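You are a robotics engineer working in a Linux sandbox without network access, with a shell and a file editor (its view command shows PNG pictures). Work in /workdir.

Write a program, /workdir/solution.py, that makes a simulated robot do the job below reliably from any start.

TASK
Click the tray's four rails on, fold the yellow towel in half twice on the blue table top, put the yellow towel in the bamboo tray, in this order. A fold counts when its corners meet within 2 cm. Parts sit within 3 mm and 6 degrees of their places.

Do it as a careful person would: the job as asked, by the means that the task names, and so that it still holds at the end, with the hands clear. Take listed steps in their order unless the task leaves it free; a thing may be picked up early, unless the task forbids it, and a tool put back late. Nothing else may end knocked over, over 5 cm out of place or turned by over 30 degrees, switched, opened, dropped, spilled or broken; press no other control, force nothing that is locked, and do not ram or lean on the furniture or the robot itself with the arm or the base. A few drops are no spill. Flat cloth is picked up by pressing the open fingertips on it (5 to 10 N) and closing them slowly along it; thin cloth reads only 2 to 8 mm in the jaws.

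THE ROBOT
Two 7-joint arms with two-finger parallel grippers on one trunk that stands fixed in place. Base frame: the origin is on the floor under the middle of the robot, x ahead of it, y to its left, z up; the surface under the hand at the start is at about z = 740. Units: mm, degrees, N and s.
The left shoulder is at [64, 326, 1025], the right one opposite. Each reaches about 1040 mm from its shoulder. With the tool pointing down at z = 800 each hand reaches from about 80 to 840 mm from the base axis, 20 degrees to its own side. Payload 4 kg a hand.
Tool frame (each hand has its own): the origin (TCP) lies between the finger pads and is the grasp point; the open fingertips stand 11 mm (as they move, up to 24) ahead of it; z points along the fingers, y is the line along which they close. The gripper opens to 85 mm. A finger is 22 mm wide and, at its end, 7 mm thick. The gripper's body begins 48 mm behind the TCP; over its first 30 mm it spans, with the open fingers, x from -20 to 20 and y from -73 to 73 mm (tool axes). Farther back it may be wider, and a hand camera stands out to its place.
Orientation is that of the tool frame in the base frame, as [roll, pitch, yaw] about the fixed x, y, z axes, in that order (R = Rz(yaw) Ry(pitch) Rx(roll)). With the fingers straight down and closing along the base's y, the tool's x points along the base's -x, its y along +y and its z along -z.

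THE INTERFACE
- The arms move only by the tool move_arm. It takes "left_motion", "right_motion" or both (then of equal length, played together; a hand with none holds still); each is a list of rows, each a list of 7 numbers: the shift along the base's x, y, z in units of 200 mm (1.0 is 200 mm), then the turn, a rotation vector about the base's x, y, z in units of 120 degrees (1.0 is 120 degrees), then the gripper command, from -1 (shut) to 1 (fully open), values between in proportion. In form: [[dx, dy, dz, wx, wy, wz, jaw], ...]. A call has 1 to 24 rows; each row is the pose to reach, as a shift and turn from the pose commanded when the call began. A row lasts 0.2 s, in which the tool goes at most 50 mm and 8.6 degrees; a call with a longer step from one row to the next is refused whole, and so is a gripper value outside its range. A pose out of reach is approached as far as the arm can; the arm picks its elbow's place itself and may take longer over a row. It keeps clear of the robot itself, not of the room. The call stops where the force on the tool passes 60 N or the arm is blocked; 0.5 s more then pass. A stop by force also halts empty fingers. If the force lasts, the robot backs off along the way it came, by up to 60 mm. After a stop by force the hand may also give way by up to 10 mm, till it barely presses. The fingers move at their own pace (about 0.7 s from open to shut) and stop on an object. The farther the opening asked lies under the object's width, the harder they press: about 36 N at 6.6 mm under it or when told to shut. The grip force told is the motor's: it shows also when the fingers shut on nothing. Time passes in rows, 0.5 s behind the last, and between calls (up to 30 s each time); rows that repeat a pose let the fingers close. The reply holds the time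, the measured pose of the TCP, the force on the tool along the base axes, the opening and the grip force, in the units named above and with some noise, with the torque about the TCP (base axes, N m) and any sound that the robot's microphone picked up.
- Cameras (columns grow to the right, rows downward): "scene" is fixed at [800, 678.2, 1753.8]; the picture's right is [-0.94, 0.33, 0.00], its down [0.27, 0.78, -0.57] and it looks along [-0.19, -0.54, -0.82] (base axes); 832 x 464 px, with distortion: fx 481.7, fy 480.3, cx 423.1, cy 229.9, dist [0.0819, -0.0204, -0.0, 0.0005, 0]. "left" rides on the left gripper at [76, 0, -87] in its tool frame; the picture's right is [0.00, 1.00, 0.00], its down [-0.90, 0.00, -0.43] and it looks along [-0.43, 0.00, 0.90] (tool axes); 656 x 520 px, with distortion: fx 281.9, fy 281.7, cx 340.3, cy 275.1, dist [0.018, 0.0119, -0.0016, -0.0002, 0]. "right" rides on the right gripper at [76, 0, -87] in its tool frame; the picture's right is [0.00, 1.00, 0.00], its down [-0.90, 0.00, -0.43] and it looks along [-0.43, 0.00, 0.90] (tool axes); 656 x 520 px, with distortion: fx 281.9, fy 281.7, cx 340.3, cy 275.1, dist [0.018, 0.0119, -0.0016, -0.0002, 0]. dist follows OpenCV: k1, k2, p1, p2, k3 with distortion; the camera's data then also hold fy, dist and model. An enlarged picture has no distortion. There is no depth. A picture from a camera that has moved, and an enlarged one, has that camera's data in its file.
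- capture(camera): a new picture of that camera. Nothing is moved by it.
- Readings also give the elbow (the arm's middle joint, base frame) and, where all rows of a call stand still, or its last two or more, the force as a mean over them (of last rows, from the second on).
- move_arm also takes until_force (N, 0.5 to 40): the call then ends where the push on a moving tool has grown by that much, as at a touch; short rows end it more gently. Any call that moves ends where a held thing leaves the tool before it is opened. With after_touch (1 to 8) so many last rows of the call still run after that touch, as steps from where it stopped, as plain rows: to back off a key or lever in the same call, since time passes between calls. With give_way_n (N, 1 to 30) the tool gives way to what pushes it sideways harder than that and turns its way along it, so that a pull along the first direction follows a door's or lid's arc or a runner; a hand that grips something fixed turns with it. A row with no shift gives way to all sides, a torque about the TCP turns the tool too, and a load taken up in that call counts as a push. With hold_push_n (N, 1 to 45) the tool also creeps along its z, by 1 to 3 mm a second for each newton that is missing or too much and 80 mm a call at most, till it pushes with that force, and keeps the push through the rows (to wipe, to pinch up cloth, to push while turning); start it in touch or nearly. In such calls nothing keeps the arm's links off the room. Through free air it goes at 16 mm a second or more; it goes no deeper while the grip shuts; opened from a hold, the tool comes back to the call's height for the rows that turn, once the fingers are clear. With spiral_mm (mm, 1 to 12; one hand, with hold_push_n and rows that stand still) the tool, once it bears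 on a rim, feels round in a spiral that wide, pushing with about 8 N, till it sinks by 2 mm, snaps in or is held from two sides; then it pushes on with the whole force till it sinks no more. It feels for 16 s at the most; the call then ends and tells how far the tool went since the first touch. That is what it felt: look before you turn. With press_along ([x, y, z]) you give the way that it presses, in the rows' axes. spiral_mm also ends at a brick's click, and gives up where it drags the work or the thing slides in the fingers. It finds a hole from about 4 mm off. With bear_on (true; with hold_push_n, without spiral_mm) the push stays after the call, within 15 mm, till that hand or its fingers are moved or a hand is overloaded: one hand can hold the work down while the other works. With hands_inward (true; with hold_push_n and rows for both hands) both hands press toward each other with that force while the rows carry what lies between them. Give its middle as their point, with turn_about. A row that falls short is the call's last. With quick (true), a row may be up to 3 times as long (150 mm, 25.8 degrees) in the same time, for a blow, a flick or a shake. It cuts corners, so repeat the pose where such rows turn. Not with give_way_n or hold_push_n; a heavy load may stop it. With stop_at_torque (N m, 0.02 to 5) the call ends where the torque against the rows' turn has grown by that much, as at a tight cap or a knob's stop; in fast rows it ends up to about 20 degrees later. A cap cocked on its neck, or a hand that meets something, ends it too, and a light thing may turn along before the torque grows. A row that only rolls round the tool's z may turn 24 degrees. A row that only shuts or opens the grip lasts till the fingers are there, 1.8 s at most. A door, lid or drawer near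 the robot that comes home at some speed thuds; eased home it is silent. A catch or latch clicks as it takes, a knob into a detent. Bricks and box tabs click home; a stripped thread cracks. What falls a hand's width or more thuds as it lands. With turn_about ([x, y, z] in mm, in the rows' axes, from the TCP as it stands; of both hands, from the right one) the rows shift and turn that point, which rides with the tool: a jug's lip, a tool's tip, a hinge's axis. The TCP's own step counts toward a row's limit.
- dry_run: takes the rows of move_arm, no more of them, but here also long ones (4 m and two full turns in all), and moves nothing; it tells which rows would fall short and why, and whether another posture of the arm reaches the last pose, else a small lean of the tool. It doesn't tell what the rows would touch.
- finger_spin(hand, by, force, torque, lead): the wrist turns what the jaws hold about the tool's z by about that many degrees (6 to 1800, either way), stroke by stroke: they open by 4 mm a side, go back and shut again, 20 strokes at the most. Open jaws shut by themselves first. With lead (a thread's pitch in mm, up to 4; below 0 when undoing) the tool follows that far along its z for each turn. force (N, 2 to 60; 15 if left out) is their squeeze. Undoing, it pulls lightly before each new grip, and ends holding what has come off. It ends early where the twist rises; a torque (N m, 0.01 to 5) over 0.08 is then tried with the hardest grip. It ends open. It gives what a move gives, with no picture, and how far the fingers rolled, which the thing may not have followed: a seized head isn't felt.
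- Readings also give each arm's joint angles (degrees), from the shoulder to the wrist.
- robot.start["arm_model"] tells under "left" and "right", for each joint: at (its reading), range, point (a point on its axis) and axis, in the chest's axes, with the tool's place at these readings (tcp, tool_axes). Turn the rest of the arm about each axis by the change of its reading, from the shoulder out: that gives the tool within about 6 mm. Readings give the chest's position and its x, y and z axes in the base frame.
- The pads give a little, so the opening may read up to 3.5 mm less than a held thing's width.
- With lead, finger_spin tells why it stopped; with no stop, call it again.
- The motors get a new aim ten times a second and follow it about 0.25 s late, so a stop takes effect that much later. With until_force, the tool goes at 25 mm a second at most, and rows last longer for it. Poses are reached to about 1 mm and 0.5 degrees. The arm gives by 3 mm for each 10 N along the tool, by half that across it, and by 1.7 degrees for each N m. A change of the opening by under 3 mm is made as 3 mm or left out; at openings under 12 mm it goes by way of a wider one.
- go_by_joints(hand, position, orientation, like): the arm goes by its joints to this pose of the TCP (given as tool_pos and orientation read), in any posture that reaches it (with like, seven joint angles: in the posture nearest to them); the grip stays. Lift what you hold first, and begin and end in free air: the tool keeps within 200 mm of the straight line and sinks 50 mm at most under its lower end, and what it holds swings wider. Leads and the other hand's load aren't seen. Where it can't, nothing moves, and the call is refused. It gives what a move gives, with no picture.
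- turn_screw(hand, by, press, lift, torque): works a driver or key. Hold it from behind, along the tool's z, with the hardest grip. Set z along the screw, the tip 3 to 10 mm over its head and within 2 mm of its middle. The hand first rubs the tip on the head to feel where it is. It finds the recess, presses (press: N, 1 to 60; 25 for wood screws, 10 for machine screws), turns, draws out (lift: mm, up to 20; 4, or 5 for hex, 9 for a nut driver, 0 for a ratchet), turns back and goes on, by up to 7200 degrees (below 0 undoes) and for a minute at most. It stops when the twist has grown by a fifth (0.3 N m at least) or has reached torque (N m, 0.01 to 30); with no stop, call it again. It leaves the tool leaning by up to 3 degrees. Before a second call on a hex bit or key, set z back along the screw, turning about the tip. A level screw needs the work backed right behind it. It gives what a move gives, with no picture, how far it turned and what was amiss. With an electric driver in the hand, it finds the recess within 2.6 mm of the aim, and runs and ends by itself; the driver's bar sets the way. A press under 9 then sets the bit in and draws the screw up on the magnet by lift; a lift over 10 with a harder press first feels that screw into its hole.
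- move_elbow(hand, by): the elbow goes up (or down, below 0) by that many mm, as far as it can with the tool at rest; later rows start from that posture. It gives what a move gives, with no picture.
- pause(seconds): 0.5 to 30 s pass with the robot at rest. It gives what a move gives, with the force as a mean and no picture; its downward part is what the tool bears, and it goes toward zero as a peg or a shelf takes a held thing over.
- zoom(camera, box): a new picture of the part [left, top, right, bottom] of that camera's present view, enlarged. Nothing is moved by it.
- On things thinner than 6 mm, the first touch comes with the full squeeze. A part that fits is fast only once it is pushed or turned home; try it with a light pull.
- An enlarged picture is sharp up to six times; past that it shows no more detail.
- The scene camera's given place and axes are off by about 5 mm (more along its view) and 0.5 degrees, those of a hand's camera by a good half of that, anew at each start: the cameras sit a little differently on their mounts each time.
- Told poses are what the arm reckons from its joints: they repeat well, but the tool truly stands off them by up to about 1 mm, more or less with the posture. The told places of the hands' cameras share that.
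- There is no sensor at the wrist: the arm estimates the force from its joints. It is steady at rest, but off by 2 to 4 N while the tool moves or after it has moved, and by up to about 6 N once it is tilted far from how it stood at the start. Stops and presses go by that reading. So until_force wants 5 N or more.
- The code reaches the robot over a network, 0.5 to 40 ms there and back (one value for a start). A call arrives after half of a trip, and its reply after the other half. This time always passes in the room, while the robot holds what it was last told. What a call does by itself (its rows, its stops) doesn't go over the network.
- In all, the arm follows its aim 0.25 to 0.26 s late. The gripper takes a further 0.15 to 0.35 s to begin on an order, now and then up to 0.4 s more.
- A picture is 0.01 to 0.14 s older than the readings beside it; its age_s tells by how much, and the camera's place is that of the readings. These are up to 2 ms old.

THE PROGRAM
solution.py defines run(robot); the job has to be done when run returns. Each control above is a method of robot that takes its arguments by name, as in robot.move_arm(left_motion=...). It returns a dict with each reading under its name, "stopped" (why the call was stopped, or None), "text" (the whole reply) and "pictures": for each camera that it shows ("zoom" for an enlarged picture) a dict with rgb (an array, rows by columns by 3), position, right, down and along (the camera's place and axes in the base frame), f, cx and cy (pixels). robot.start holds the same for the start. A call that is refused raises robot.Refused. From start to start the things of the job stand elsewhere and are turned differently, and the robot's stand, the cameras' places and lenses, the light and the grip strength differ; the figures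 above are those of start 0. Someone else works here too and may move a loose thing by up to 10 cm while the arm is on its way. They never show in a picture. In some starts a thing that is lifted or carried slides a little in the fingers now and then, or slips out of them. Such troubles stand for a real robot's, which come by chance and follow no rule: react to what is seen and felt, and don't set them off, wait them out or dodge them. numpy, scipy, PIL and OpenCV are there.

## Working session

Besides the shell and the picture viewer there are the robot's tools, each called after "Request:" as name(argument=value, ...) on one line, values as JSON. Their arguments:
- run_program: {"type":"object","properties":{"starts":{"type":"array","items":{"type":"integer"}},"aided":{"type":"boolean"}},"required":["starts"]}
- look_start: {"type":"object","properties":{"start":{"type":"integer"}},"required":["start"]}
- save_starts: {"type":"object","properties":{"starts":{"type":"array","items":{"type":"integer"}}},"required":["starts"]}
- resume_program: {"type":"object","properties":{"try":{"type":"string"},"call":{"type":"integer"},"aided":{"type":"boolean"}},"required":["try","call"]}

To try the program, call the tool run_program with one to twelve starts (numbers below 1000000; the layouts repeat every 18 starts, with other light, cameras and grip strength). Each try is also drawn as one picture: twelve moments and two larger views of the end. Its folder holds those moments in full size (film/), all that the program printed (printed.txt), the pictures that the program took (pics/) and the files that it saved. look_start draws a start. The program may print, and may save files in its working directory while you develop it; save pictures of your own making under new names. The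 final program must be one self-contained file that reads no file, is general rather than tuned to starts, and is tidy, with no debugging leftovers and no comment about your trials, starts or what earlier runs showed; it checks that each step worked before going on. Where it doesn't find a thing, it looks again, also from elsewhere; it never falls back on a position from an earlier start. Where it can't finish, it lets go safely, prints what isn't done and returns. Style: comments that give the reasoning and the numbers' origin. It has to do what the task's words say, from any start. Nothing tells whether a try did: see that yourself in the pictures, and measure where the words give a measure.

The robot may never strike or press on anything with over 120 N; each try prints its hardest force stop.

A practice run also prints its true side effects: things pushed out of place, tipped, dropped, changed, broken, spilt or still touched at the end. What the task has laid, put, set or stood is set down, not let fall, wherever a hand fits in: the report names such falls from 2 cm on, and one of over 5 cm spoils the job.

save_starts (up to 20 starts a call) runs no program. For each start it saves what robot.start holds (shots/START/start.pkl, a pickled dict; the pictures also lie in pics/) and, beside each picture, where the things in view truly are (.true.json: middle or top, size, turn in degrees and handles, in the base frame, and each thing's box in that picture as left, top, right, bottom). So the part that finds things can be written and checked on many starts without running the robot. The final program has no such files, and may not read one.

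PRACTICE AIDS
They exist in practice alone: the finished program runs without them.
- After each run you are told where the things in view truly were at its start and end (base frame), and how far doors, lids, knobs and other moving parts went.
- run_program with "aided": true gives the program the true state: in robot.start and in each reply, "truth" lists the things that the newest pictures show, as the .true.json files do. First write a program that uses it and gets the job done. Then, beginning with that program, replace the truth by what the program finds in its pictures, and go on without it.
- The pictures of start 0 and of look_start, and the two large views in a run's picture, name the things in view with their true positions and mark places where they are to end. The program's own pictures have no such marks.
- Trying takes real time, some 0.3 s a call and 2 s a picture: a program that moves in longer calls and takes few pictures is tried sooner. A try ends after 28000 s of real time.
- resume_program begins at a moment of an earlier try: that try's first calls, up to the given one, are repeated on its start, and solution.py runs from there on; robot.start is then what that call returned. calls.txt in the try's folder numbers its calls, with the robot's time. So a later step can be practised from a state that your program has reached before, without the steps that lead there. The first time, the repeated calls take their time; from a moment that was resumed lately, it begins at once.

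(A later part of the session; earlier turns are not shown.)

```bash
cd /workdir; ls dev; wc -l dev/*.py; cat dev/b.sh; cat dev/foldwork.py
```

```text
an1.py
an2.py
an3.py
an4.py
an5.py
an6.py
b.sh
chk.py
crop.py
cx.py
d24.py
dbg.py
ds.py
e1.py
e2.py
e3.py
e4.py
ed.py
ex.py
foldwork.py
layouts.pkl
ld.py
lib.py
m1.py
m2.py
m3.py
mont.py
off.py
offl.py
old
ortho.py
q.sh
queue
r1.py
rails.py
railwork.py
rows.py
s.sh
sp.sh
sum.sh
t1.py
t10.py
t11.py
t2.py
t3.py
t4.py
t5.py
t6.py
t7.py
t8.py
t9.py
t_inhand.py
t_inhand2.py
t_rails.py
t_roll.py
t_roll2.py
towel.py
towelwork.py
tray.py
v.sh
var.py
x1.py
x2.py
x3.py
x4.py
x5.py
x6.py
x7.py
x8.py
x9.py
xq.py
    18 dev/an1.py
    10 dev/an2.py
    18 dev/an3.py
    27 dev/an4.py
    19 dev/an5.py
    24 dev/an6.py
    14 dev/chk.py
    11 dev/crop.py
    59 dev/cx.py
     2 dev/d24.py
    67 dev/dbg.py
    15 dev/ds.py
    48 dev/e1.py
    25 dev/e2.py
    91 dev/e3.py
    40 dev/e4.py
     4 dev/ed.py
   110 dev/ex.py
   276 dev/foldwork.py
    10 dev/ld.py
   409 dev/lib.py
    10 dev/m1.py
     5 dev/m2.py
    14 dev/m3.py
    13 dev/mont.py
    13 dev/off.py
    29 dev/offl.py
     8 dev/ortho.py
     9 dev/r1.py
   154 dev/rails.py
   372 dev/railwork.py
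    10 dev/rows.py
     8 dev/t1.py
     9 dev/t10.py
    11 dev/t11.py
     9 dev/t2.py
    26 dev/t3.py
    10 dev/t4.py
     7 dev/t5.py
    18 dev/t6.py
     5 dev/t7.py
    12 dev/t8.py
     8 dev/t9.py
    16 dev/t_inhand.py
     3 dev/t_inhand2.py
    19 dev/t_rails.py
    28 dev/t_roll.py
    12 dev/t_roll2.py
   103 dev/towel.py
   217 dev/towelwork.py
    91 dev/tray.py
     2 dev/var.py
     9 dev/x1.py
    18 dev/x2.py
    18 dev/x3.py
    25 dev/x4.py
    24 dev/x5.py
    20 dev/x6.py
    26 dev/x7.py
    19 dev/x8.py
     8 dev/x9.py
    11 dev/xq.py
  2726 total
#!/bin/sh
cd /workdir/dev; F=""; for f in lib tray rails railwork towel towelwork foldwork; do [ -f $f.py ] && F="$F $f.py"; done
cat $F dbg.py "$@" > ../solution.py; python3 -m py_compile ../solution.py && rm -rf ../__pycache__; python3 chk.py; date


# ---------------------------------------------------------------- holding the towel by an edge

# How a hand holds an edge: its fingertips lie depth behind that edge and inset within the side edge.
# turn is its heading less that of the line from the right hand to the left; lean is how it lets go.
Hold = namedtuple("Hold", "depth inset turn lean")
PINCH = 42.0            # so much cloth buckles up between the jaws; less is too stiff
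BITE, NIP = 26.0, 18.0  # a corner held flat: the fingertips' depth, and their inset
P = dict(short1={'left': 16.0, 'right': 21.0}, shear=1.0, z1=35.0, inset=20.0, taut1=0.88, crease1={'left': 224.5, 'right': 225.5}, tries=3, tol=3.0, gain=2.0,
         gap2=2.0, short2=8.0, in2=3.0, taut2=0.9, H=65.0, lift=80.0, sl=-12.0, sz=20.0, slean=4.0, sdeep=54.0, sspan=66.0,
         strokes=16, tug=60.0, tugin=0.58, ironf=6, hem=8.0)


def find_corner(bench, view, guess, outward):
    """The corner of the cloth, within 50 mm of guess, that points in that direction."""
    level = grid(guess, angle(outward), (70, 50), TABLE_Z + 2, 1.0)
    reddish = (view.sample(level, view.red) > 0.22) & view.shows(level) & (bench.inside(level) > 3)
    labels, count = ndimage.label(ndimage.binary_opening(reddish, disc(1)))
    dye = np.bincount(labels[view.sample(level, view.dyed) > 0.5], minlength=count + 2)[1:]
    points = level[labels == 1 + dye.argmax()][:, :2]
    reach = (points - guess) @ unit(outward)
    if dye.max() < 200 or reach.max() > 66:
        raise Mishap("a corner of the towel is not where it should be")
    # The middle of the outermost 4 mm of a right-angled corner lies 3 mm behind its point.
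    return points[reach > reach.max() - 4].mean(0) + 3 * unit(outward)


def find_crease(view, guess, ahead):
    """How far beyond guess the cloth ends in that direction."""
    level = grid(guess, angle(ahead), (60, 15), TABLE_Z + 6, 1.0)
    blue = (view.sample(level, view.red) < 0.22) & view.shows(level)
    return float(np.median(np.where(blue.any(0), blue.argmax(0), 120))) - 60


def pinch_edge(bench, holds, corners, heading, inward, lean=2.5, depth=PINCH, span=PINCH + 12):
    """One finger pins the cloth, the other stands just off its edge and sweeps that up against the first.
    The jaws lean a little, so that the outer finger surely reaches the top."""
    def astride(corners):
        tips = {h: corners[h] + depth * inward - SIDE[h] * holds[h].inset * way(heading) for h in holds}
        return {h: finger_pose(reaching(h, at(tips[h], TABLE_Z + 8), heading + holds[h].turn, lean * inward, span), -inward)
                for h in holds}

    hover(bench, astride(corners), 70)
    seen = {h: find_corner(bench, bench.look(h), corners[h], SIDE[h] * way(heading) - inward) for h in holds}
    if max(dist(seen[h], corners[h]) for h in holds) > 25:
        raise Mishap("the towel has been moved")
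    bench.move(**astride(seen))
    bench.move(**{h: bench.q[h] for h in holds}, rest=6, hold_push_n=12)
    bench.move(**{h: [changed(bench.q[h], opening=w, shift=at(inward, 0) * (bench.q[h][6] - w) / 2)
                      for w in np.linspace(bench.q[h][6] - 4, 0, 11)] for h in holds}, rest=2, hold_push_n=12)
    if min(bench.width(h) for h in holds) < 0.7:
        raise Mishap("the fingers missed the cloth")
    return seen


def scoop(bench, hand, corner, heading, inward, bite):
    """Go under the edge beside the other hand, which holds it up, run along it and take the corner flat
    between the pads. A pinch there would curl the corner and shift its layers. Returns where it lay."""
    def jaws(far, depth, opening, rise=0.0):
        # At 58 degrees the open knuckles just clear the top; the lower finger is 7 mm thick.
        tip = at(corner + far * along + depth * inward, TABLE_Z + 7 + rise)
        return finger_pose(tip_pose(tip, heading - 180, 58 * inward, opening), inward)

    along = way(heading)
    entry = (tip_of(bench.q[OTHER[hand]])[:2] - corner) @ along - 90
    bench.move(**{hand: [jaws(entry, -30, 70, 150 * (bench.q[hand][2] > 850)), jaws(entry, -15, 70)]})
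    seen = find_corner(bench, bench.look(hand), corner, -along - inward)
    dbg_seen(bench, corner, seen)
    bench.move(**{hand: jaws(entry, bite + 6, 70)}, step=8)
    corner = corner + along * ((seen - corner) @ along)
    bench.move(**{hand: jaws(NIP, bite, 50)}, step=8)
    bench.move(**{hand: [jaws(NIP, bite, w) for w in (40, 30, 22, 14, 6, 0)]}, rest=2)
    dbg_mark(bench, "scooped", 0)
    return corner


def take_side(bench, corner, crease, inward, holds):
    """Take a side of the folded towel: the left hand pinches it near the crease, where the layers can't
    shift, and lifts it; the right hand scoops the loose end. Two layers laid flat read 2.3 mm in the jaws."""
    along = unit(crease - corner)
    crease = pinch_edge(bench, {"left": holds["left"]}, {"left": crease - 8 * along}, angle(along), inward)["left"]
    for attempt, rise in enumerate((P['lift'], 25)):
        carry(bench, [{"left": changed(bench.q["left"], shift=at(-rise / 9 * along, rise))}], 12)
        held = scoop(bench, "right", corner, angle(along), inward, holds["right"].depth)
        if abs(bench.width("right") - 2.3) < 0.45 or attempt:
            break
        q = finger_pose(changed(bench.q["right"], opening=50), inward)
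        bench.move(right=[q, changed(q, shift=at(-65 * inward, 0))], step=10)
    if bench.width("right") < 1.4:
        raise Mishap("the fingers did not get the corner")
    return {"left": crease, "right": held}


def holding(holds, corners, heading, ahead, place, share=1.0):
    """The hands in the upright planes that run ahead from these corners. place(hand) tells how far and
    how high; share is the part of its last lean that a hand has by then."""
    station = {}
    for hand, hold in holds.items():
        far, high = place(hand)
        spot = corners[hand] - SIDE[hand] * hold.inset * way(heading) + far * ahead
        station[hand] = reaching(hand, at(spot, TABLE_Z + high), heading + hold.turn, share * hold.lean * ahead, 0)
    return station


def ends(middle, heading, width):
    return {h: middle + SIDE[h] * way(heading) * width / 2 for h in HANDS}


def hang_up(bench, holds, corners, heading, inward, goal, turn, height, least=0.35):
    """Peel the cloth off the top by its held edge, and swing it round until that edge stands so high
    over the goal with that heading. The hands keep their distance."""
    sense = np.sign(inward @ across(way(heading)))
    start = (corners["left"] + corners["right"]) / 2
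    width = dist(*(tip_of(bench.q[h]) for h in HANDS)) + sum(hold.inset for hold in holds.values())
    stations = []
    for done, rise in ((0.0, 0.12), (0.3, 0.4), (0.6, 0.7), (0.85, 1.0), (1.0, 1.0)):
        turned = heading + done * (turn - heading)
        middle = start + done * (goal - start) + inward * (35 + 0.35 * height * rise) * (1 - done)
        stations.append(holding(holds, ends(middle, turned, width), turned, sense * across(way(turned)),
                                lambda h: (0.0, rise * (height - holds[h].depth)), 1 - (1 - least) * (0.15 + 0.85 * done)))
    carry(bench, stations, 20)
    bench.move(**stations[-1], rest=8)      # till it has stopped swinging
    return ends(goal, turn, width)


def release(bench, holds, poses, outward, wide=44.0):
    """Open so that the held edge springs flat, with the finger still that could drag it. A hand that
    has a finger under the cloth draws it out before it rises."""
    under = {h: holds[h].lean > 0 for h in holds}
    opened = {h: [finger_pose(changed(poses[h], opening=w), -outward if under[h] else outward)
                  for w in np.linspace(12, 24 if under[h] else wide, 4)] for h in holds}
    bench.move(**opened)
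    dbg_mark(bench, "open")
    away = {h: [-(30 + 20 * (holds[h].lean > 45)) * axes(poses[h])[:, 2] * [1, 1, holds[h].lean < 45] + z * UP if under[h]
                else (z + 30) * UP for z in (0, 50)] for h in holds}
    bench.move(**{h: [reaching(h, tip_of(q[-1]) + shift, q[-1][3], q[-1][4:6], q[-1][6]) for shift in away[h]]
                  for h, q in opened.items()}, step=10)
    dbg_mark(bench, "off")


# ---------------------------------------------------------------- folding

class Fold:
    """Lay the lower part of the hanging cloth ahead from about these corners, and the upper part back
    on it. Turning an edge over would leave the held part tucked under; this way it keeps its face up."""

    def __init__(self, bench, holds, corners, heading, length, overhang=0.0):
        self.bench, self.holds, self.corners, self.heading = bench, holds, corners, heading
        self.ahead = across(way(heading)) * (1 if heading < 80 else -1)
        self.shift = {h: 0.0 for h in HANDS}
        self.crease = (length - overhang) / 2 - 3       # the bend itself takes 6 mm
        self.top = {h: self.crease + overhang - holds[h].depth for h in HANDS}      # from there to the fingertips

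    def go(self, place, share, step=15):
        corners = {h: self.corners[h] + self.shift[h] * way(self.heading) for h in HANDS}
        station = holding(self.holds, corners, self.heading, self.ahead, lambda h: place(h, self.top[h]), share)
        carry(self.bench, [station], step)
        return station

    def touch_down(self, brush):
        """The lower edge meets the top at a flat angle, so that it trails instead of stubbing."""
        self.go(lambda h, top: (40 - brush, self.crease + top + 8), 0.35)
        self.go(lambda h, top: (80, self.crease + top - 19), 0.35)

    def lay_lower(self, overshoot=45):
        self.go(lambda h, top: (self.crease + overshoot, top), 0.3)
        self.go(lambda h, top: (self.crease + 5, top - 2), 0.3)

    def find_corners(self, share):
        """Each hand goes by its own camera, whose error cancels between taking a corner and laying it.
        The hands keep their distance, though; the right takes that share of what the two then differ by."""
        side, width = way(self.heading), (self.corners["left"] - self.corners["right"]) @ way(self.heading)
        self.corners = {h: find_corner(self.bench, self.bench.look(h), self.corners[h], SIDE[h] * side - self.ahead)
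                        for h in HANDS}
        dbg_corners(self.bench, self.corners)
        excess = side * (width - (self.corners["left"] - self.corners["right"]) @ side)
        self.corners = {"left": self.corners["left"] + (1 - share) * excess, "right": self.corners["right"] - share * excess}

    def lay_upper(self, taut):
        """The crease rolls back while the upper part is drawn taut, and stays once that lies on the lower."""
        self.go(lambda h, top: (self.crease, 0) + taut[h] * top * way(128), 0.6, 12)
        self.go(lambda h, top: (self.crease - 0.73 * top, 0.3 * top), 0.9, 12)

    def lower_lengths(self):
        inset = {h: -SIDE[h] * 35 * way(self.heading) for h in HANDS}
        return {h: self.crease + find_crease(self.bench.look(h), self.corners[h] + self.crease * self.ahead + inset[h], self.ahead)
                for h in HANDS}

    def set_down(self, short, high):
        return self.go(lambda h, top: (self.crease - top + short[h], high[h]), 1.0, 12)


def first_fold(bench, shape):
    """Take the left hem, and leave the towel with both hems toward the robot."""
    far, near = hem_of(shape)
    heading = angle(far - near)
    inward = -across(way(heading))
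    holds = {h: Hold(38.0, P['inset'], 0.0, 0.0) for h in HANDS}
    corners = pinch_edge(bench, holds, {"left": far, "right": near}, heading, inward)
    # The right hand needs 160 mm beside the tray for the second fold.
    middle, ahead = np.array([near_x(bench) + 35, free_y(bench, TOWEL[1] + 130, 60) + 65]), way(0)
    corners = hang_up(bench, holds, corners, heading, inward, middle - 40 * ahead, 90, TOWEL[0] + 30)
    fold = Fold(bench, holds, {h: corners[h] + 40 * ahead for h in HANDS}, 90, TOWEL[0])
    fold.touch_down(40)
    taut, shift = P['taut1'], 0.0
    for attempt in range(P['tries']):
        if attempt:
            fold.go(lambda h, top: (fold.crease - 0.45 * top, 0.7 * top), 0.6)
            fold.shift = {h: 0.0 for h in HANDS}
        fold.lay_lower()
        fold.find_corners(0.5)
        fold.shift = {h: shift for h in HANDS}
        fold.lay_upper({h: taut for h in HANDS})
        errors = {h: length - P['crease1'][h] for h, length in fold.lower_lengths().items()}
        dbg_trial(bench, (taut, shift), list(errors.values()))
        if max(map(abs, errors.values())) <= P['tol']:
            break
        taut = np.clip(taut + (errors["left"] + errors["right"]) / 2 / 190, 0.75, 1.0)
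        shift = np.clip(shift - (errors["left"] - errors["right"]) / P['gain'], -30, 30)
    fold.shift = {h: P['shear'] for h in HANDS}
    release(bench, holds, fold.set_down(P['short1'], {h: P['z1'] for h in HANDS}), -ahead)
    bench.towel = middle + ahead * TOWEL[0] / 4


def second_fold(bench, shape):
    """Take the right side, and leave the towel with its corners away from the robot."""
    corner, crease = shape.side(3)
    heading, turn = angle(crease - corner), P['H']
    inward, ahead = across(way(heading)), across(way(turn))
    holds = {"left": Hold(36.0, 26.0, 0.0, -5.0), "right": Hold(BITE, NIP + 7, -180.0, 58.0)}
    corners = take_side(bench, corner, crease, inward, holds)
    middle = np.array([near_x(bench) + 210, free_y(bench, 480, 30)])
    corners = hang_up(bench, holds, corners, heading, inward, middle - 90 * ahead, turn, TOWEL[1] + 30)
    fold = Fold(bench, holds, {h: corners[h] + 90 * ahead for h in HANDS}, turn, TOWEL[1])
    fold.touch_down(90)
    fold.lay_lower()
    fold.find_corners(0.0)
    fold.shift = {'right': P['in2'], 'left': P['in2'] + P['gap2']}
    fold.lay_upper({h: P['taut2'] for h in HANDS})
    dbg_trial(bench, P['taut2'], list(fold.lower_lengths().values()))
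    release(bench, holds, fold.set_down({"left": 0, "right": P['short2']}, {"left": 10, "right": 14}), -ahead)
    bench.towel = middle + ahead * TOWEL[1] / 4


def smooth(bench, cloth, shape):
    """The upper layer was laid slack. Stroke it out along both sides while the crease is held down, and
    then along its hem. The lower layer lies taut already, and stays."""
    far_right, far_left, near_left, near_right = shape.corners
    hem = unit(near_left - near_right)
    for crease, corner, inward in ((far_left, near_left, -22 * hem), (far_right, near_right, 22 * hem)):
        out = unit(corner - crease)
        slide(bench, cloth, [[crease + inward + 26 * out] * 2, [corner + inward - back * out for back in (40, 10)]], P['ironf'])
    if P['hem']:
        slide(bench, cloth, [[corner - 20 * out - side * inset * hem for inset in (26, 26 - P['hem'])]
                             for corner, side in ((near_left, 1), (near_right, -1))], P['ironf'])


def stow(bench, shape):
    """Carry the twice folded towel by its crease, where the layers can't shift, and draw it in over the
    tray's far rail. Let down on its end it would buckle; this way it trails and comes to lie flat."""
    left, right = shape.side(1)
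    heading, turn = angle(left - right), 90 + wrap(bench.tray[2] - 90, 180)
    inward, ahead = -across(way(heading)), -across(way(turn))
    holds = {h: Hold(P['sdeep'] - 4, 26.0, 0.0, P['sl']) for h in HANDS}
    corners = pinch_edge(bench, holds, {"left": left, "right": right}, heading, inward, P['slean'], P['sdeep'], P['sspan'])
    corners = hang_up(bench, holds, corners, heading, inward, shape.corners.mean(0), turn, 265)
    corners = ends(bench.tray[:2], turn, dist(*corners.values()))
    # 140 mm hang from the fingers, which go round the rail's top (106 ahead, 52 high) at about 85 mm.
    for far, high, share in ((155, 225, 0), (150, 165, 0), (106, 140, 0), (60, 123, 0.2), (30, 92, 0.4), (10, 55, 0.7),
                             (-5, 28, 1), (-40, P['sz'], 1)):
        down = holding(holds, corners, turn, ahead, lambda h: (far + holds[h].depth - 38, high), share)
        carry(bench, [down], 15)
    dbg_mark(bench, "down", 0)
    release(bench, holds, down, -ahead, min(P['sspan'], P['sdeep'] - 8))
    bench.towel = bench.tray[:2]
```

```bash
cd /workdir; cat dev/towelwork.py
```

```text
# ---------------------------------------------------------------- handling cloth

def tray_gap(bench, xy):
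    """How far xy lies from the tray's outline."""
    local = (np.asarray(xy) - bench.tray[:2]) @ np.array([way(bench.tray[2]), across(way(bench.tray[2]))]).T
    return np.linalg.norm(np.maximum(np.abs(local) - TRAY_HALF, 0), axis=-1)


def near_x(bench):
    """How near to the robot cloth may lie."""
    return max(bench.table[0] - TABLE_HALF[0] + 25, 390.0)


def free_y(bench, width, wanted):
    """The y nearest to wanted at which cloth of that width lies clear of the tray and of the top's left edge."""
    return min(max(wanted, tray_box(bench.tray)[:, 1].max() + width / 2 + 30),
               bench.table[1] + TABLE_HALF[1] - width / 2 - 40)


def see_towel(bench, distance=420.0):
    """The whole towel in one picture of the right hand's camera, which is the calibrated one."""
    xy = bench.table - [50, 0] if bench.towel is None else bench.towel
    for shift in (None, (-60, 120), (-60, -200), (80, 0), (-120, 260)):
        if shift:
            xy, distance = bench.table + shift, 540.0
        for _ in range(3):
            view = bench.look_at("right", xy, distance)
            update_tray(bench, view)
            try:
                cloth = Cloth(bench, view)
            except Mishap:
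                break
            bench.towel = cloth.middle
            if cloth.whole and dist(cloth.middle, xy) < 100:
                return cloth
            xy, distance = cloth.middle, min(distance + 70 * (not cloth.whole), 560.0)
    raise Stuck("the towel was not found")


def hover(bench, poses, height=110.0):
    """Bring the hands named over these poses, with the other one out of the way."""
    bench.go_empty(30, **{h: changed(poses[h], shift=height * UP) if h in poses else aside(h) for h in HANDS})


def carry(bench, stations, step=18.0):
    """Take the held cloth through these poses of the hands, and make sure that it is still held."""
    bench.move(**{h: [s[h] for s in stations] for h in stations[0]}, step=step)
    if min(bench.width(h) for h in stations[0]) < 0.7:
        raise Mishap("the cloth slipped from the fingers")


def let_go(bench):
    """Open the hands and draw them back. One that is blocked by the other gets a second turn."""
    for hand in 2 * HANDS:
        try:
            if bench.q[hand][6] < 30:
                bench.grip(hand, 50)
            q = bench.q[hand]
            if q[2] < CARRY_Z:
                bench.move(**{hand: reaching(hand, tip_of(q) + [0, 15 * SIDE[hand], CARRY_Z + 40 - q[2]], q[3], q[4:6], q[6])})
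        except Mishap:
            pass


# ---------------------------------------------------------------- spreading the towel

CORNERS = np.array([(1, -1), (1, 1), (-1, 1), (-1, -1)])      # by the signs of x and y


def plan_stroke(bench, tracks):
    """For one or two tracks on the top: the poses of the shut hands that can follow them, or None."""
    if len(tracks) == 2:        # the left hand rather takes what lies left, or farther out
        tracks = sorted(tracks, key=lambda t: -np.mean(t, axis=0) @ way(55))
        choices = [dict(zip(HANDS, order)) for order in (tracks, tracks[::-1])]
    else:
        choices = [{h: tracks[0]} for h in sorted(HANDS, key=lambda h: dist(SHOULDER[h][:2], np.mean(tracks[0], axis=0)))]
    for choice in choices:
        line = choice["left"][0] - choice["right"][0] if len(choice) == 2 else np.array([0.0, 200.0])
        plan = {}
        for h, track in choice.items():
            # Side by side the hands need 150 mm; for less they lean apart. A hand on the other's side
            # of the table leans so that its wrist stays out from under the other arm.
            lean = max(0.0, 165 - np.linalg.norm(line)) / 3 * unit(line) + [0, 16 * ramp(-SIDE[h] * track[0][1], 0, 200)]
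            heading = heading_near(h, track[0], angle(line) - 90, 180)
            plan[h] = [reaching(h, at(xy, TABLE_Z + 10), heading, -SIDE[h] * lean, 0) for xy in track]
        over = {h: changed(plan[h][0], shift=(0, 0, 110)) if h in plan else aside(h) for h in HANDS}
        if bench.can_do([over] + [{**over, **{h: plan[h][i] for h in plan}} for i in range(len(tracks[0]))]):
            return plan
    return None


def slide(bench, cloth, tracks, force=7):
    """Press shut fingertips on the cloth and slide them along these tracks, if they can be reached. A pinch
    near a corner would curl it for good; a fingertip just slips once the cloth is taut. A hand whose
    track stays in one place holds the cloth down there, with three times the force."""
    plan = plan_stroke(bench, tracks)
    if not plan:
        return False
    hover(bench, {h: plan[h][0] for h in plan})
    if cloth.has_moved(bench.look(max(plan))):
        raise Mishap("the towel has been moved")
    bench.move(**{h: plan[h][0] for h in plan})
    bench.move(**{h: bench.q[h] for h in plan}, rest=6, hold_push_n=force, press_along=DOWN)
    moving = [h for h in plan if dist(plan[h][0], plan[h][-1]) > 1]
    for hand in plan.keys() - moving:
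        bench.move(**{hand: bench.q[hand]}, rest=3, hold_push_n=3 * force, press_along=DOWN, bear_on=True)
    bench.move(**{h: [changed(q, shift=(bench.q[h][2] - plan[h][0][2]) * UP) for q in plan[h][1:]] for h in moving},
               step=min(12, max(dist(plan[h][0], plan[h][-1]) for h in moving) / 5), hold_push_n=force, press_along=DOWN)
    dbg_mark(bench, "slid", 0)
    bench.move(**{h: changed(plan[h][-1], shift=80 * UP) for h in plan})
    bench.part()
    bench.move(**{h: changed(bench.q[h], opening=85) for h in plan})
    return True


def handle(bench, cloth, corner):
    """Where to press on the cloth to draw out that corner (signs of x and y), and how surely it is one."""
    out = (cloth.outline - cloth.middle) * corner
    merit = out.sum(1) / 280 + cloth.pointed
    merit[(out.min(1) < 0) | (tray_gap(bench, cloth.outline) < 40) | (bench.inside(cloth.outline) < 10)] = -1
    k = merit.argmax()
    return cloth.outline[k] + 16 * unit(cloth.inner(k) - cloth.outline[k]), max(cloth.pointed[k], 0.3) * (merit[k] > 0)


def draw_out(bench, cloth, size, drawn):
    """Slide the two corners that gain most by it to where the flat towel has them. drawn counts, for each
    corner, how much it has been drawn lately: one that did not follow must not be tried for ever."""
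    half = size / 2
    centre = np.array([near_x(bench) + half[0], free_y(bench, size[1], 30)])
    starts, sure = map(np.array, zip(*(handle(bench, cloth, corner) for corner in CORNERS)))
    goals = centre + CORNERS * (half - 12)
    strokes = []
    for picks in ([0, 1], [1, 2], [2, 3], [3, 0], [0, 2], [1, 3], [0], [1], [2], [3]):
        if sure[picks].min() == 0 or (len(picks) == 2 and dist(*starts[picks]) < 125):
            continue
        # Cloth can't be pushed. So the hands part first, and then go on only along the line between them.
        shift = np.zeros(2)
        for k in picks:
            shift = np.where((starts[k] - goals[k] - shift) * CORNERS[k] > 0, starts[k] - goals[k], shift)
        ends = goals[picks] + shift * (CORNERS[picks].sum(0) != 0)
        gain = sure[picks] ** 2 / (1 + drawn[picks]) @ np.minimum(np.linalg.norm(ends - starts[picks], axis=1) + 5, 120)
        # A pull along a diagonal shears the weave.
        gain *= 0.6 if picks in ([0, 2], [1, 3]) else 1
        strokes.append((gain, picks, [[starts[k], goals[k] + shift, end] for k, end in zip(picks, ends)]))
    for _, picks, tracks in sorted(strokes, key=lambda stroke: -stroke[0]):
        before = drawn.copy()
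        drawn /= 2
        drawn[picks] += 3       # a stroke that ends in a mishap stays counted so, and is not the next one again
        if slide(bench, cloth, tracks):
            drawn[picks] -= 2
            bench.towel = (centre + cloth.middle) / 2
            return
        drawn[:] = before
    raise Mishap("no corner of the towel can be reached")


def free_corner(bench, cloth, shape):
    """A corner that pokes out from under a flap locks it. Hold that corner down and draw the rest of
    the cloth off it. Tells whether there was one."""
    for k in np.argsort(-shape.faults):
        a, b = shape.side(k)
        inward = across(unit(b - a))
        out = (a - cloth.outline) @ inward
        tip = cloth.outline[out > out.max() - 3].mean(0) + 5 * inward
        away = unit(unit(b - a) * np.sign(((a + b) / 2 - tip) @ (b - a)) + P['tugin'] * inward)
        if out.max() > 12 and tray_gap(bench, tip) > 15 and bench.inside(tip) > 10:
            return slide(bench, cloth, [[tip, tip], [tip + 200 * away, tip + (200 + P['tug']) * away]])
    return False


def unroll(bench, cloth, shape, k):
    """Slide that side of the cloth inward: a flap folded under it clings to the table and rolls out."""
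    a, b = shape.side(k)
    inward, along = unit(shape.side_middle(k + 2) - shape.side_middle(k)), unit(b - a)
    # The flaps that are left at this stage are up to 50 mm deep, and take twice that to roll out.
    for spots in ((-110, 110), (0,)):
        if slide(bench, cloth, [[(a + b) / 2 + s * along + depth * inward for depth in (70, 190)] for s in spots]):
            return


def hem_of(shape):
    """The ends of the short side by which the towel is taken, for the left hand and for the right."""
    return shape.side(1 if shape.size[0] < shape.size[1] else 2)


def spread(bench):
    """Work the towel until it lies open and within reach. Ripples do no harm, for it is hung up next; flaps do."""
    drawn, unrolled, before, freed = np.zeros(4), np.zeros(4), 0.0, False
    for stroke in range(P['strokes']):
        try:
            cloth = see_towel(bench)
            shape = cloth.shape(0)
            size = TOWEL if shape.size[0] > 380 else TOWEL[::-1]
            short = np.tile(size[::-1], 2) - shape.lengths
            # The cloth bends over about 25 mm, so no flap is smaller; a stubborn towel is allowed more by and by.
            allowed = 9 + max(stroke - 12, 0) / 2
            tucked = shape.faults.max() > allowed or short.max() > allowed + 6
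            placed = all(in_reach(h, pose(at(corner + 28 * unit(cloth.middle - corner), 820), 0))
                         and bench.inside(corner) > 12 for h, corner in zip(HANDS, hem_of(shape)))
            if not tucked and shape.skew < 25 and placed:
                return cloth, shape
            if tucked and 0.8 < cloth.area < before + 0.08:       # drawing the corners out gains no more
                freed = not freed and free_corner(bench, cloth, shape)
                if not freed:
                    k = np.argmax(shape.faults + np.maximum(np.roll(short, 1), np.roll(short, -1)) / 2 - 15 * unrolled)
                    unrolled[k] += 1
                    drawn[:], before = 0, 0.0
                    unroll(bench, cloth, shape, k)
            else:
                before = cloth.area
                draw_out(bench, cloth, size, drawn)
        except Mishap as mishap:
            print("Trying again, because", mishap)
            let_go(bench)
    raise Stuck("the towel would not lie flat")
```

```bash
cd /workdir; cat dev/lib.py
```

```text
from collections import namedtuple

import cv2
import numpy as np
from scipy import ndimage
from scipy.optimize import least_squares
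from scipy.spatial.transform import Rotation

HANDS = ("left", "right")
OTHER = {"left": "right", "right": "left"}
SIDE = {"left": 1.0, "right": -1.0}
SHOULDER = {"left": np.array([64.0, 326.0, 1025.0]), "right": np.array([64.0, -326.0, 1025.0])}
UPPER_ARM, FOREARM, WRIST = 421.0, 314.0, 310.0     # from the arm model; WRIST ends at the TCP
REACH = 712.0                               # shoulder to wrist: 735 with a straight elbow, less a margin
TIP = 24.0                                  # nearly shut fingertips stand this far ahead of the TCP
CAMERA = np.array([76.0, 0.0, -87.0])       # a hand camera's place in the tool frame
GAZE = np.array([-0.125, 0.0, 0.992])       # halfway between the picture's top and the fingertips
TABLE_Z = 740.0
TABLE_HALF = np.array([314.0, 487.0])       # of the blue top, along x and y
UP, DOWN = np.array([0.0, 0.0, 1.0]), [0.0, 0.0, -1.0]


class Mishap(Exception):
    """A step went wrong in a way that a new look and another try may mend."""


class Stuck(Exception):
    """A step can't be done; the text says why."""


def unit(v):
    v = np.asarray(v, float)
    return v / max(np.linalg.norm(v), 1e-9)


def way(deg):
    return np.array([np.cos(np.radians(deg)), np.sin(np.radians(deg))])


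def angle(v):
    return float(np.degrees(np.arctan2(v[1], v[0])))


def wrap(deg, period=360.0):
    return (deg + period / 2) % period - period / 2


def across(v):
    return np.array([-v[1], v[0]])


def at(xy, z):
    return np.array([xy[0], xy[1], z], float)


def dist(a, b):
    return float(np.linalg.norm(np.asarray(a, float) - np.asarray(b, float)))


def ramp(value, low, high):
    return np.clip((value - low) / (high - low), 0, 1)


def grid(centre, heading, half, z, cell):
    """Points of a level rectangle; rows run along heading, columns to its left."""
    u = np.arange(-half[0], half[0] + cell / 2, cell)[:, None, None]
    v = np.arange(-half[1], half[1] + cell / 2, cell)[None, :, None]
    return at(centre, z) + u * at(way(heading), 0) + v * at(across(way(heading)), 0)


def disc(radius):
    return cv2.getStructuringElement(cv2.MORPH_ELLIPSE, (2 * int(round(radius)) + 1,) * 2)


def largest_patch(mask):
    labels, count = ndimage.label(mask)
    return labels == 1 + np.bincount(labels.ravel())[1:].argmax() if count else mask


# ---------------------------------------------------------------- poses

def pose(point, heading, lean=(0.0, 0.0), opening=85.0):
    """A hand's state as [x, y, z, heading, lean x, lean y, opening].

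    heading is the compass direction of the tool's x (the camera's side) with the fingers
    down; it is never wrapped, so that paths keep off the wrist's stop at about +-180.
    lean then tips the fingers toward that level direction by its length in degrees."""
    return np.array([*point, heading, *lean, opening], float)


def swing(lean):
    return Rotation.from_rotvec([lean[1], -lean[0], 0.0], degrees=True).as_matrix()


def axes(q):
    c, s = way(q[3])
    return swing(q[4:6]) @ np.array([[c, s, 0.0], [s, -c, 0.0], [0.0, 0.0, -1.0]])


def changed(q, point=None, heading=None, lean=None, opening=None, shift=(0, 0, 0)):
    return pose((q[:3] if point is None else np.asarray(point, float)) + shift,
                q[3] if heading is None else heading, q[4:6] if lean is None else lean,
                q[6] if opening is None else opening)


def tip_of(q):
    return q[:3] + TIP * axes(q)[:, 2]


def tip_pose(tip, heading, lean=(0.0, 0.0), opening=85.0):
    """The pose that has the shut fingertips at that point."""
    q = pose(tip, heading, lean, opening)
    q[:3] -= TIP * axes(q)[:, 2]
    return q


def finger_pose(q, toward):
    """Shift a pose so that one open finger's tip stands where the shut tips would, and the other
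    finger beside it in that level direction. The tips draw back by 13 mm as the jaws open fully."""
    _, y, z = axes(q).T
    return changed(q, shift=np.sign(y[:2] @ toward) * y * q[6] / 2 + 13 * (q[6] / 85) ** 2 * z)


def in_reach(hand, q):
    """Whether the arm, elbow up, gets there without straightening or bending the wrist to its stop (117)."""
    z = axes(q)[:, 2]
    line = q[:3] - WRIST * z - SHOULDER[hand]
    span = np.linalg.norm(line)
    if not 300 < span <= REACH:
        return False
    line /= span
    at_wrist = np.arccos((span ** 2 + FOREARM ** 2 - UPPER_ARM ** 2) / (2 * span * FOREARM))
    forearm = line * np.cos(at_wrist) - unit(UP - line[2] * line) * np.sin(at_wrist)
    return forearm @ z > np.cos(np.radians(107))


def outward(hand, point):
    return angle(np.asarray(point[:2]) - SHOULDER[hand][:2])


def heading_near(hand, point, heading, period=360.0):
    """The same heading, counted from the middle of the wrist's range (camera outward)."""
    middle = outward(hand, point)
    return middle + wrap(heading - middle, period)


def reaching(hand, tip, heading, lean=(0.0, 0.0), opening=85.0):
    """Fingertips at tip, leaning away from the shoulder by as little as the reach demands."""
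    for extra in range(0, 90, 2):
        q = tip_pose(tip, heading, lean + extra * way(outward(hand, tip)), opening)
        if in_reach(hand, q):
            return q
    return tip_pose(tip, heading, lean, opening)


def viewing(hand, point, heading, distance):
    """The pose that has point in the middle of what the hand's camera sees past the open fingers."""
    for lean in range(0, 60, 2):
        q = pose(point, heading, lean * way(outward(hand, point)))
        q[:3] -= axes(q) @ (CAMERA + distance * GAZE)
        if in_reach(hand, q):
            break
    return q


def aside(hand, busy=(0.0, 0.0)):
    """Where an idle hand waits, clear of the busy one and of its camera's view."""
    return pose((400.0, SIDE[hand] * np.clip(SIDE[hand] * busy[1] + 320, 400, 640), 1020.0), 0.0)


# ---------------------------------------------------------------- pictures

class View:
    """A hand camera's picture, freed of distortion, with its colours measured against the blue top.

    red is log(R/G) and yellow is log(G/B), each less the top's own value, so that neither shade nor
    colour cast matters. Measured (red, yellow): top (0, 0), rail (0.45, 0.3), tray (0.4, 0.52),
    towel (0.45, 0.9 and more), the towel's stripes (0.25, 0.3)."""

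    def __init__(self, picture, mount, opening, tint=None):
        self.K = np.array([[picture["f"], 0, picture["cx"]],
                           [0, picture.get("fy", picture["f"]), picture["cy"]], [0, 0, 1.0]])
        self.told = (np.array(picture["position"], float),
                     np.array([picture["right"], picture["down"], picture["along"]], float))
        self.correct(mount)
        rows, cols = picture["rgb"].shape[:2]
        u, v = cv2.initUndistortRectifyMap(self.K, np.array(picture.get("dist", np.zeros(5)), float),
                                           None, self.K, (cols, rows), cv2.CV_32FC1)
        rgb = cv2.remap(picture["rgb"].astype(np.float32), u, v, cv2.INTER_LINEAR, None, cv2.BORDER_REPLICATE)
        self.log = np.log(cv2.GaussianBlur(rgb, (0, 0), 0.6) + 12.0)
        # The fingertips begin 0.10 to 0.16 below the optical axis, the knuckles 0.33 below it.
        side, low = np.abs(u - self.K[0, 2]) / self.K[0, 0], (v - self.K[1, 2]) / self.K[1, 1]
        gap, tips = opening / 255.0, 0.08 + 0.06 * opening / 85.0
        fingers = (low > tips) & (side > gap - 0.04) & (side < gap + 0.16 + 1.2 * (low - tips))
        self.seen = (u > 1) & (u < cols - 2) & (v > 1) & (v < rows - 2) & ~fingers & (low < 0.30)
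        chroma = self.log[..., :2] - self.log[..., 1:]
        if tint is None:        # the top is the one large bluish thing in a first, wide view
            tint = chroma[self.seen][np.argsort(chroma[self.seen].sum(1))[self.seen.sum() // 8]]
        like_top = self.seen & (np.abs(chroma - tint).max(2) < 0.1)
        self.tint = np.median(chroma[like_top], axis=0) if like_top.sum() > 5000 else tint
        self.red, self.yellow = np.moveaxis(chroma - self.tint, 2, 0)
        self.blue = self.seen & (np.abs(self.red) < 0.14) & (np.abs(self.yellow) < 0.2)
        self.dyed = self.seen & (self.yellow - self.red > 0.4) & (self.yellow > 0.7)

    def correct(self, mount):
        """mount: how far the camera truly sits off its told place (mm) and axes (degrees)."""
        place, R = self.told
        self.place = place + mount[:3] @ R
        self.R = Rotation.from_rotvec(mount[3:], degrees=True).as_matrix() @ R

    def pixels(self, points):
        c = (np.asarray(points, float) - self.place) @ self.R.T @ self.K.T
        return np.clip(c[..., :2] / np.maximum(c[..., 2:], 1e-3), -5000, 5000)

    def on_level(self, pixels, z):
        rays = np.column_stack([pixels, np.ones(len(pixels))]) @ np.linalg.inv(self.K).T @ self.R
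        return self.place + rays * ((z - self.place[2]) / rays[:, 2])[:, None]

    def sample(self, points, image):
        """The image's values at a 2-d array of points; 0 outside the picture."""
        uv = self.pixels(points).astype(np.float32)
        return cv2.remap(image.astype(np.float32), uv[..., 0], uv[..., 1], cv2.INTER_LINEAR)

    def shows(self, points):
        return self.sample(points, self.seen) > 0.99

    def region(self, outline):
        """The pixels within a convex outline of points in space."""
        mask = np.zeros(self.seen.shape, np.uint8)
        ahead = outline[(outline - self.place) @ self.R[2] > 30]
        if len(ahead):
            cv2.fillConvexPoly(mask, cv2.convexHull(np.round(self.pixels(ahead)).astype(np.int32)), 1)
        return mask > 0

    def edges(self, points, normals, span):
        """For each point of an expected outline: how far out (mm) the colour changes most."""
        steps = np.linspace(-span, span, 41)
        line = points[:, None] + steps[None, :, None] * normals[:, None]
        profile = ndimage.gaussian_filter1d(self.sample(line, self.log), 1.0, axis=1)
        slope = np.linalg.norm(np.gradient(profile, steps, axis=1), axis=2)
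        k = np.clip(slope.argmax(1), 1, len(steps) - 2)
        a, b, c = (slope[np.arange(len(k)), k + i] for i in (-1, 0, 1))
        between = np.clip(0.5 * (a - c) / np.minimum(a - 2 * b + c, -1e-6), -1, 1)
        return steps[k] + between * (steps[1] - steps[0])


# ---------------------------------------------------------------- the robot at its table

class Bench:
    """The arms and their cameras, with what is known of the table and the tray."""

    def __init__(self, robot):
        self.robot = robot
        self.q = {h: pose((0, 0, 0), -180.0 * SIDE[h]) for h in HANDS}
        self.mount = {h: np.zeros(6) for h in HANDS}
        self.tint = {h: None for h in HANDS}
        self.table = None           # middle of the blue top
        self.overview = []
        self.tray = None            # x, y and the heading of its length
        self.filled = set()         # sides of the tray that have their rail
        self.clicks = 0
        self.towel = None           # where to look for the towel first
        self.take(robot.start)

    def take(self, reply):
        """Rows are relative, so each call starts from the pose that was last measured."""
        self.reply = reply
        self.clicks += "snap" in str(reply.get("heard"))
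        for h in HANDS:
            R = Rotation.from_euler("xyz", reply[h + "_orientation"], degrees=True).as_matrix()
            lean = unit(R[:2, 2]) * np.degrees(np.arccos(np.clip(-R[2, 2], -1, 1)))
            heading = angle((swing(lean).T @ R)[:2, 0])
            old = self.q[h]
            self.q[h] = pose(reply[h + "_tool_pos"], old[3] + wrap(heading - old[3]), lean, old[6])

    def width(self, hand):
        return self.reply[hand + "_grip_width"]

    def rows(self, hand, states):
        start = self.q[hand]
        return [[*((q[:3] - start[:3]) / 200.0),
                 *(Rotation.from_matrix(axes(q) @ axes(start).T).as_rotvec(degrees=True) / 120.0),
                 float(np.clip(q[6] / 42.5 - 1, -1, 1))] for q in states]

    def move(self, step=42.0, turn=7.5, rest=0, **goals):
        """Go through one pose or a list of poses for each hand named, in rows of at most step mm and
        turn degrees; other keywords go to move_arm. Tells whether a touch that was asked for ended it."""
        paths = {h: np.atleast_2d(goals.pop(h)) for h in HANDS if h in goals}
        states = {h: [] for h in paths}
        last = {h: self.q[h] for h in paths}
        for k in range(len(next(iter(paths.values())))):
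            gaps = [paths[h][k] - last[h] for h in paths]
            n = int(np.ceil(max(max(np.linalg.norm(g[:3]) / step, np.linalg.norm(g[3:6]) / turn, 1)
                                for g in gaps)))
            for h, gap in zip(paths, gaps):
                states[h] += [last[h] + gap * (i + 1) / n for i in range(n)]
                last[h] = paths[h][k]
        for h in paths:
            states[h] += [last[h]] * rest
        total = len(states[h])
        size = int(np.ceil(total / np.ceil(total / 20)))
        for i in range(0, total, size):
            part = {h: states[h][i:i + size] for h in paths}
            try:
                reply = self.robot.move_arm(**{h + "_motion": self.rows(h, part[h]) for h in paths}, **goals)
            except self.robot.Refused as refusal:
                raise Mishap(f"a move was refused: {refusal}")
            for h in paths:
                self.q[h] = part[h][-1].copy()
            self.take(reply)
            if reply["stopped"] and "as much as was asked" in reply["stopped"]:
                return True
            if reply["stopped"] and "spiral_mm" not in goals:
                raise Mishap(reply["stopped"].split(";")[0])
            if "out of reach" in reply["text"]:
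                raise Mishap("a pose was out of reach")
        return False

    def can_do(self, stations):
        """Whether the arms would get through these poses, one for each hand named at each station."""
        try:
            reply = self.robot.dry_run(**{h + "_motion": self.rows(h, [s[h] for s in stations]) for h in stations[0]})
        except self.robot.Refused:
            return False
        return reply["text"].startswith("every row is in reach")

    def reset_posture(self, hand, q):
        """Go to q with the shoulder bent forward and the elbow up: all joints are mid-range there."""
        side, bearing = SIDE[hand], outward(hand, q)
        like = [-side * bearing, 25, 0, 85, 0, 70, -side * (q[3] - bearing)]
        try:
            reply = self.robot.go_by_joints(
                hand=hand, position=q[:3].tolist(), like=[float(a) for a in like],
                orientation=Rotation.from_matrix(axes(q)).as_euler("xyz", degrees=True).tolist())
        except self.robot.Refused:      # the posture stays as it is, which mostly does as well
            self.move(**{hand: changed(q, opening=self.q[hand][6])})
            return
        self.q[hand] = changed(q, opening=self.q[hand][6])
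        self.take(reply)

    def part(self):
        """Of two hands that stand one behind the other, the nearer has its wrist under the other's
        elbow and can't rise. So it draws aside at the height it has."""
        if self.q["left"][1] - self.q["right"][1] < 160:
            for hand in sorted(HANDS, key=lambda h: self.q[h][0]):
                q, y = self.q[hand], np.clip(self.q[OTHER[hand]][1] + 250 * SIDE[hand], -300, 300)
                goal = {hand: reaching(hand, (tip_of(q)[0], y, tip_of(q)[2]), q[3], opening=q[6])}
                if SIDE[hand] * (y - q[1]) > 100 and self.can_do([goal]):
                    return self.move(**goal)

    def go_empty(self, drift=60, **goals):
        """Move empty hands high over the table. Near the shoulder the arm's first and third joints
        drift apart, until the elbow sinks or a joint meets its stop: that is set right here."""
        def in_turn():      # who goes toward its own side goes first
            for hand in sorted(goals, key=lambda h: SIDE[h] * (self.q[h][1] - goals[h][1])):
                self.go_empty(drift, **{hand: goals[hand]})

        self.part()
        if len(goals) == 2 and self.q["left"][1] - self.q["right"][1] < 160:
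            return in_turn()
        for hand in goals:
            joints = self.reply[hand + "_joint angles"]
            if abs(joints[2]) > drift or joints[3] < 0:
                self.lift(hand, 950)
                self.reset_posture(hand, pose((520.0, 300.0 * SIDE[hand], 1000.0), 0.0))
        # Arms that move together make way for each other with their elbows, but may meet on the way.
        if len(goals) == 2 and not self.can_do([goals]):
            return in_turn()
        self.move(**goals)

    def grip(self, hand, opening):
        self.move(**{hand: changed(self.q[hand], opening=opening)})

    def lift(self, hand, z):
        """Straight up to z at least, leaning only if the reach demands it."""
        q = self.q[hand]
        if q[2] < z:
            self.move(**{hand: reaching(hand, tip_of(q) + (z - q[2]) * UP, q[3], q[4:6], q[6])})

    def look(self, hand):
        picture = self.robot.capture(camera=hand)["pictures"][hand]
        view = View(picture, self.mount[hand], self.width(hand), self.tint[hand])
        self.tint[hand] = view.tint
        return view

    def look_at(self, hand, xy, distance, heading=0.0):
        """A picture of that place on the table, with the other hand out of the way."""
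        goal = viewing(hand, at(xy, TABLE_Z), heading, distance)
        self.go_empty(**{OTHER[hand]: aside(OTHER[hand], goal), hand: goal})
        return self.look(hand)

    def look_over(self):
        """Two pictures, the left hand's and the right hand's, that together show all within reach."""
        self.go_empty(**{h: viewing(h, at(self.table + [-70, 240 * SIDE[h]], TABLE_Z), 0, 530) for h in HANDS})
        self.overview = [self.look(hand) for hand in HANDS]
        return self.overview

    def inside(self, xy):
        """How far xy lies within the edges of the blue top."""
        return (TABLE_HALF - np.abs(np.asarray(xy)[..., :2] - self.table)).min(-1)


def find_table(views):
    """The middle of the top's rectangle that takes in the most blue and the least else."""
    cell = 4.0
    level = grid((620.0, 0.0), 0, (700, 900), TABLE_Z, cell)
    votes = sum(v.sample(level, 2.0 * largest_patch(v.blue) - v.seen) for v in views)
    score = ndimage.uniform_filter(votes, 2 * (TABLE_HALF // cell) + 1, mode="constant")
    return level[np.unravel_index(score.argmax(), score.shape)][:2]
```

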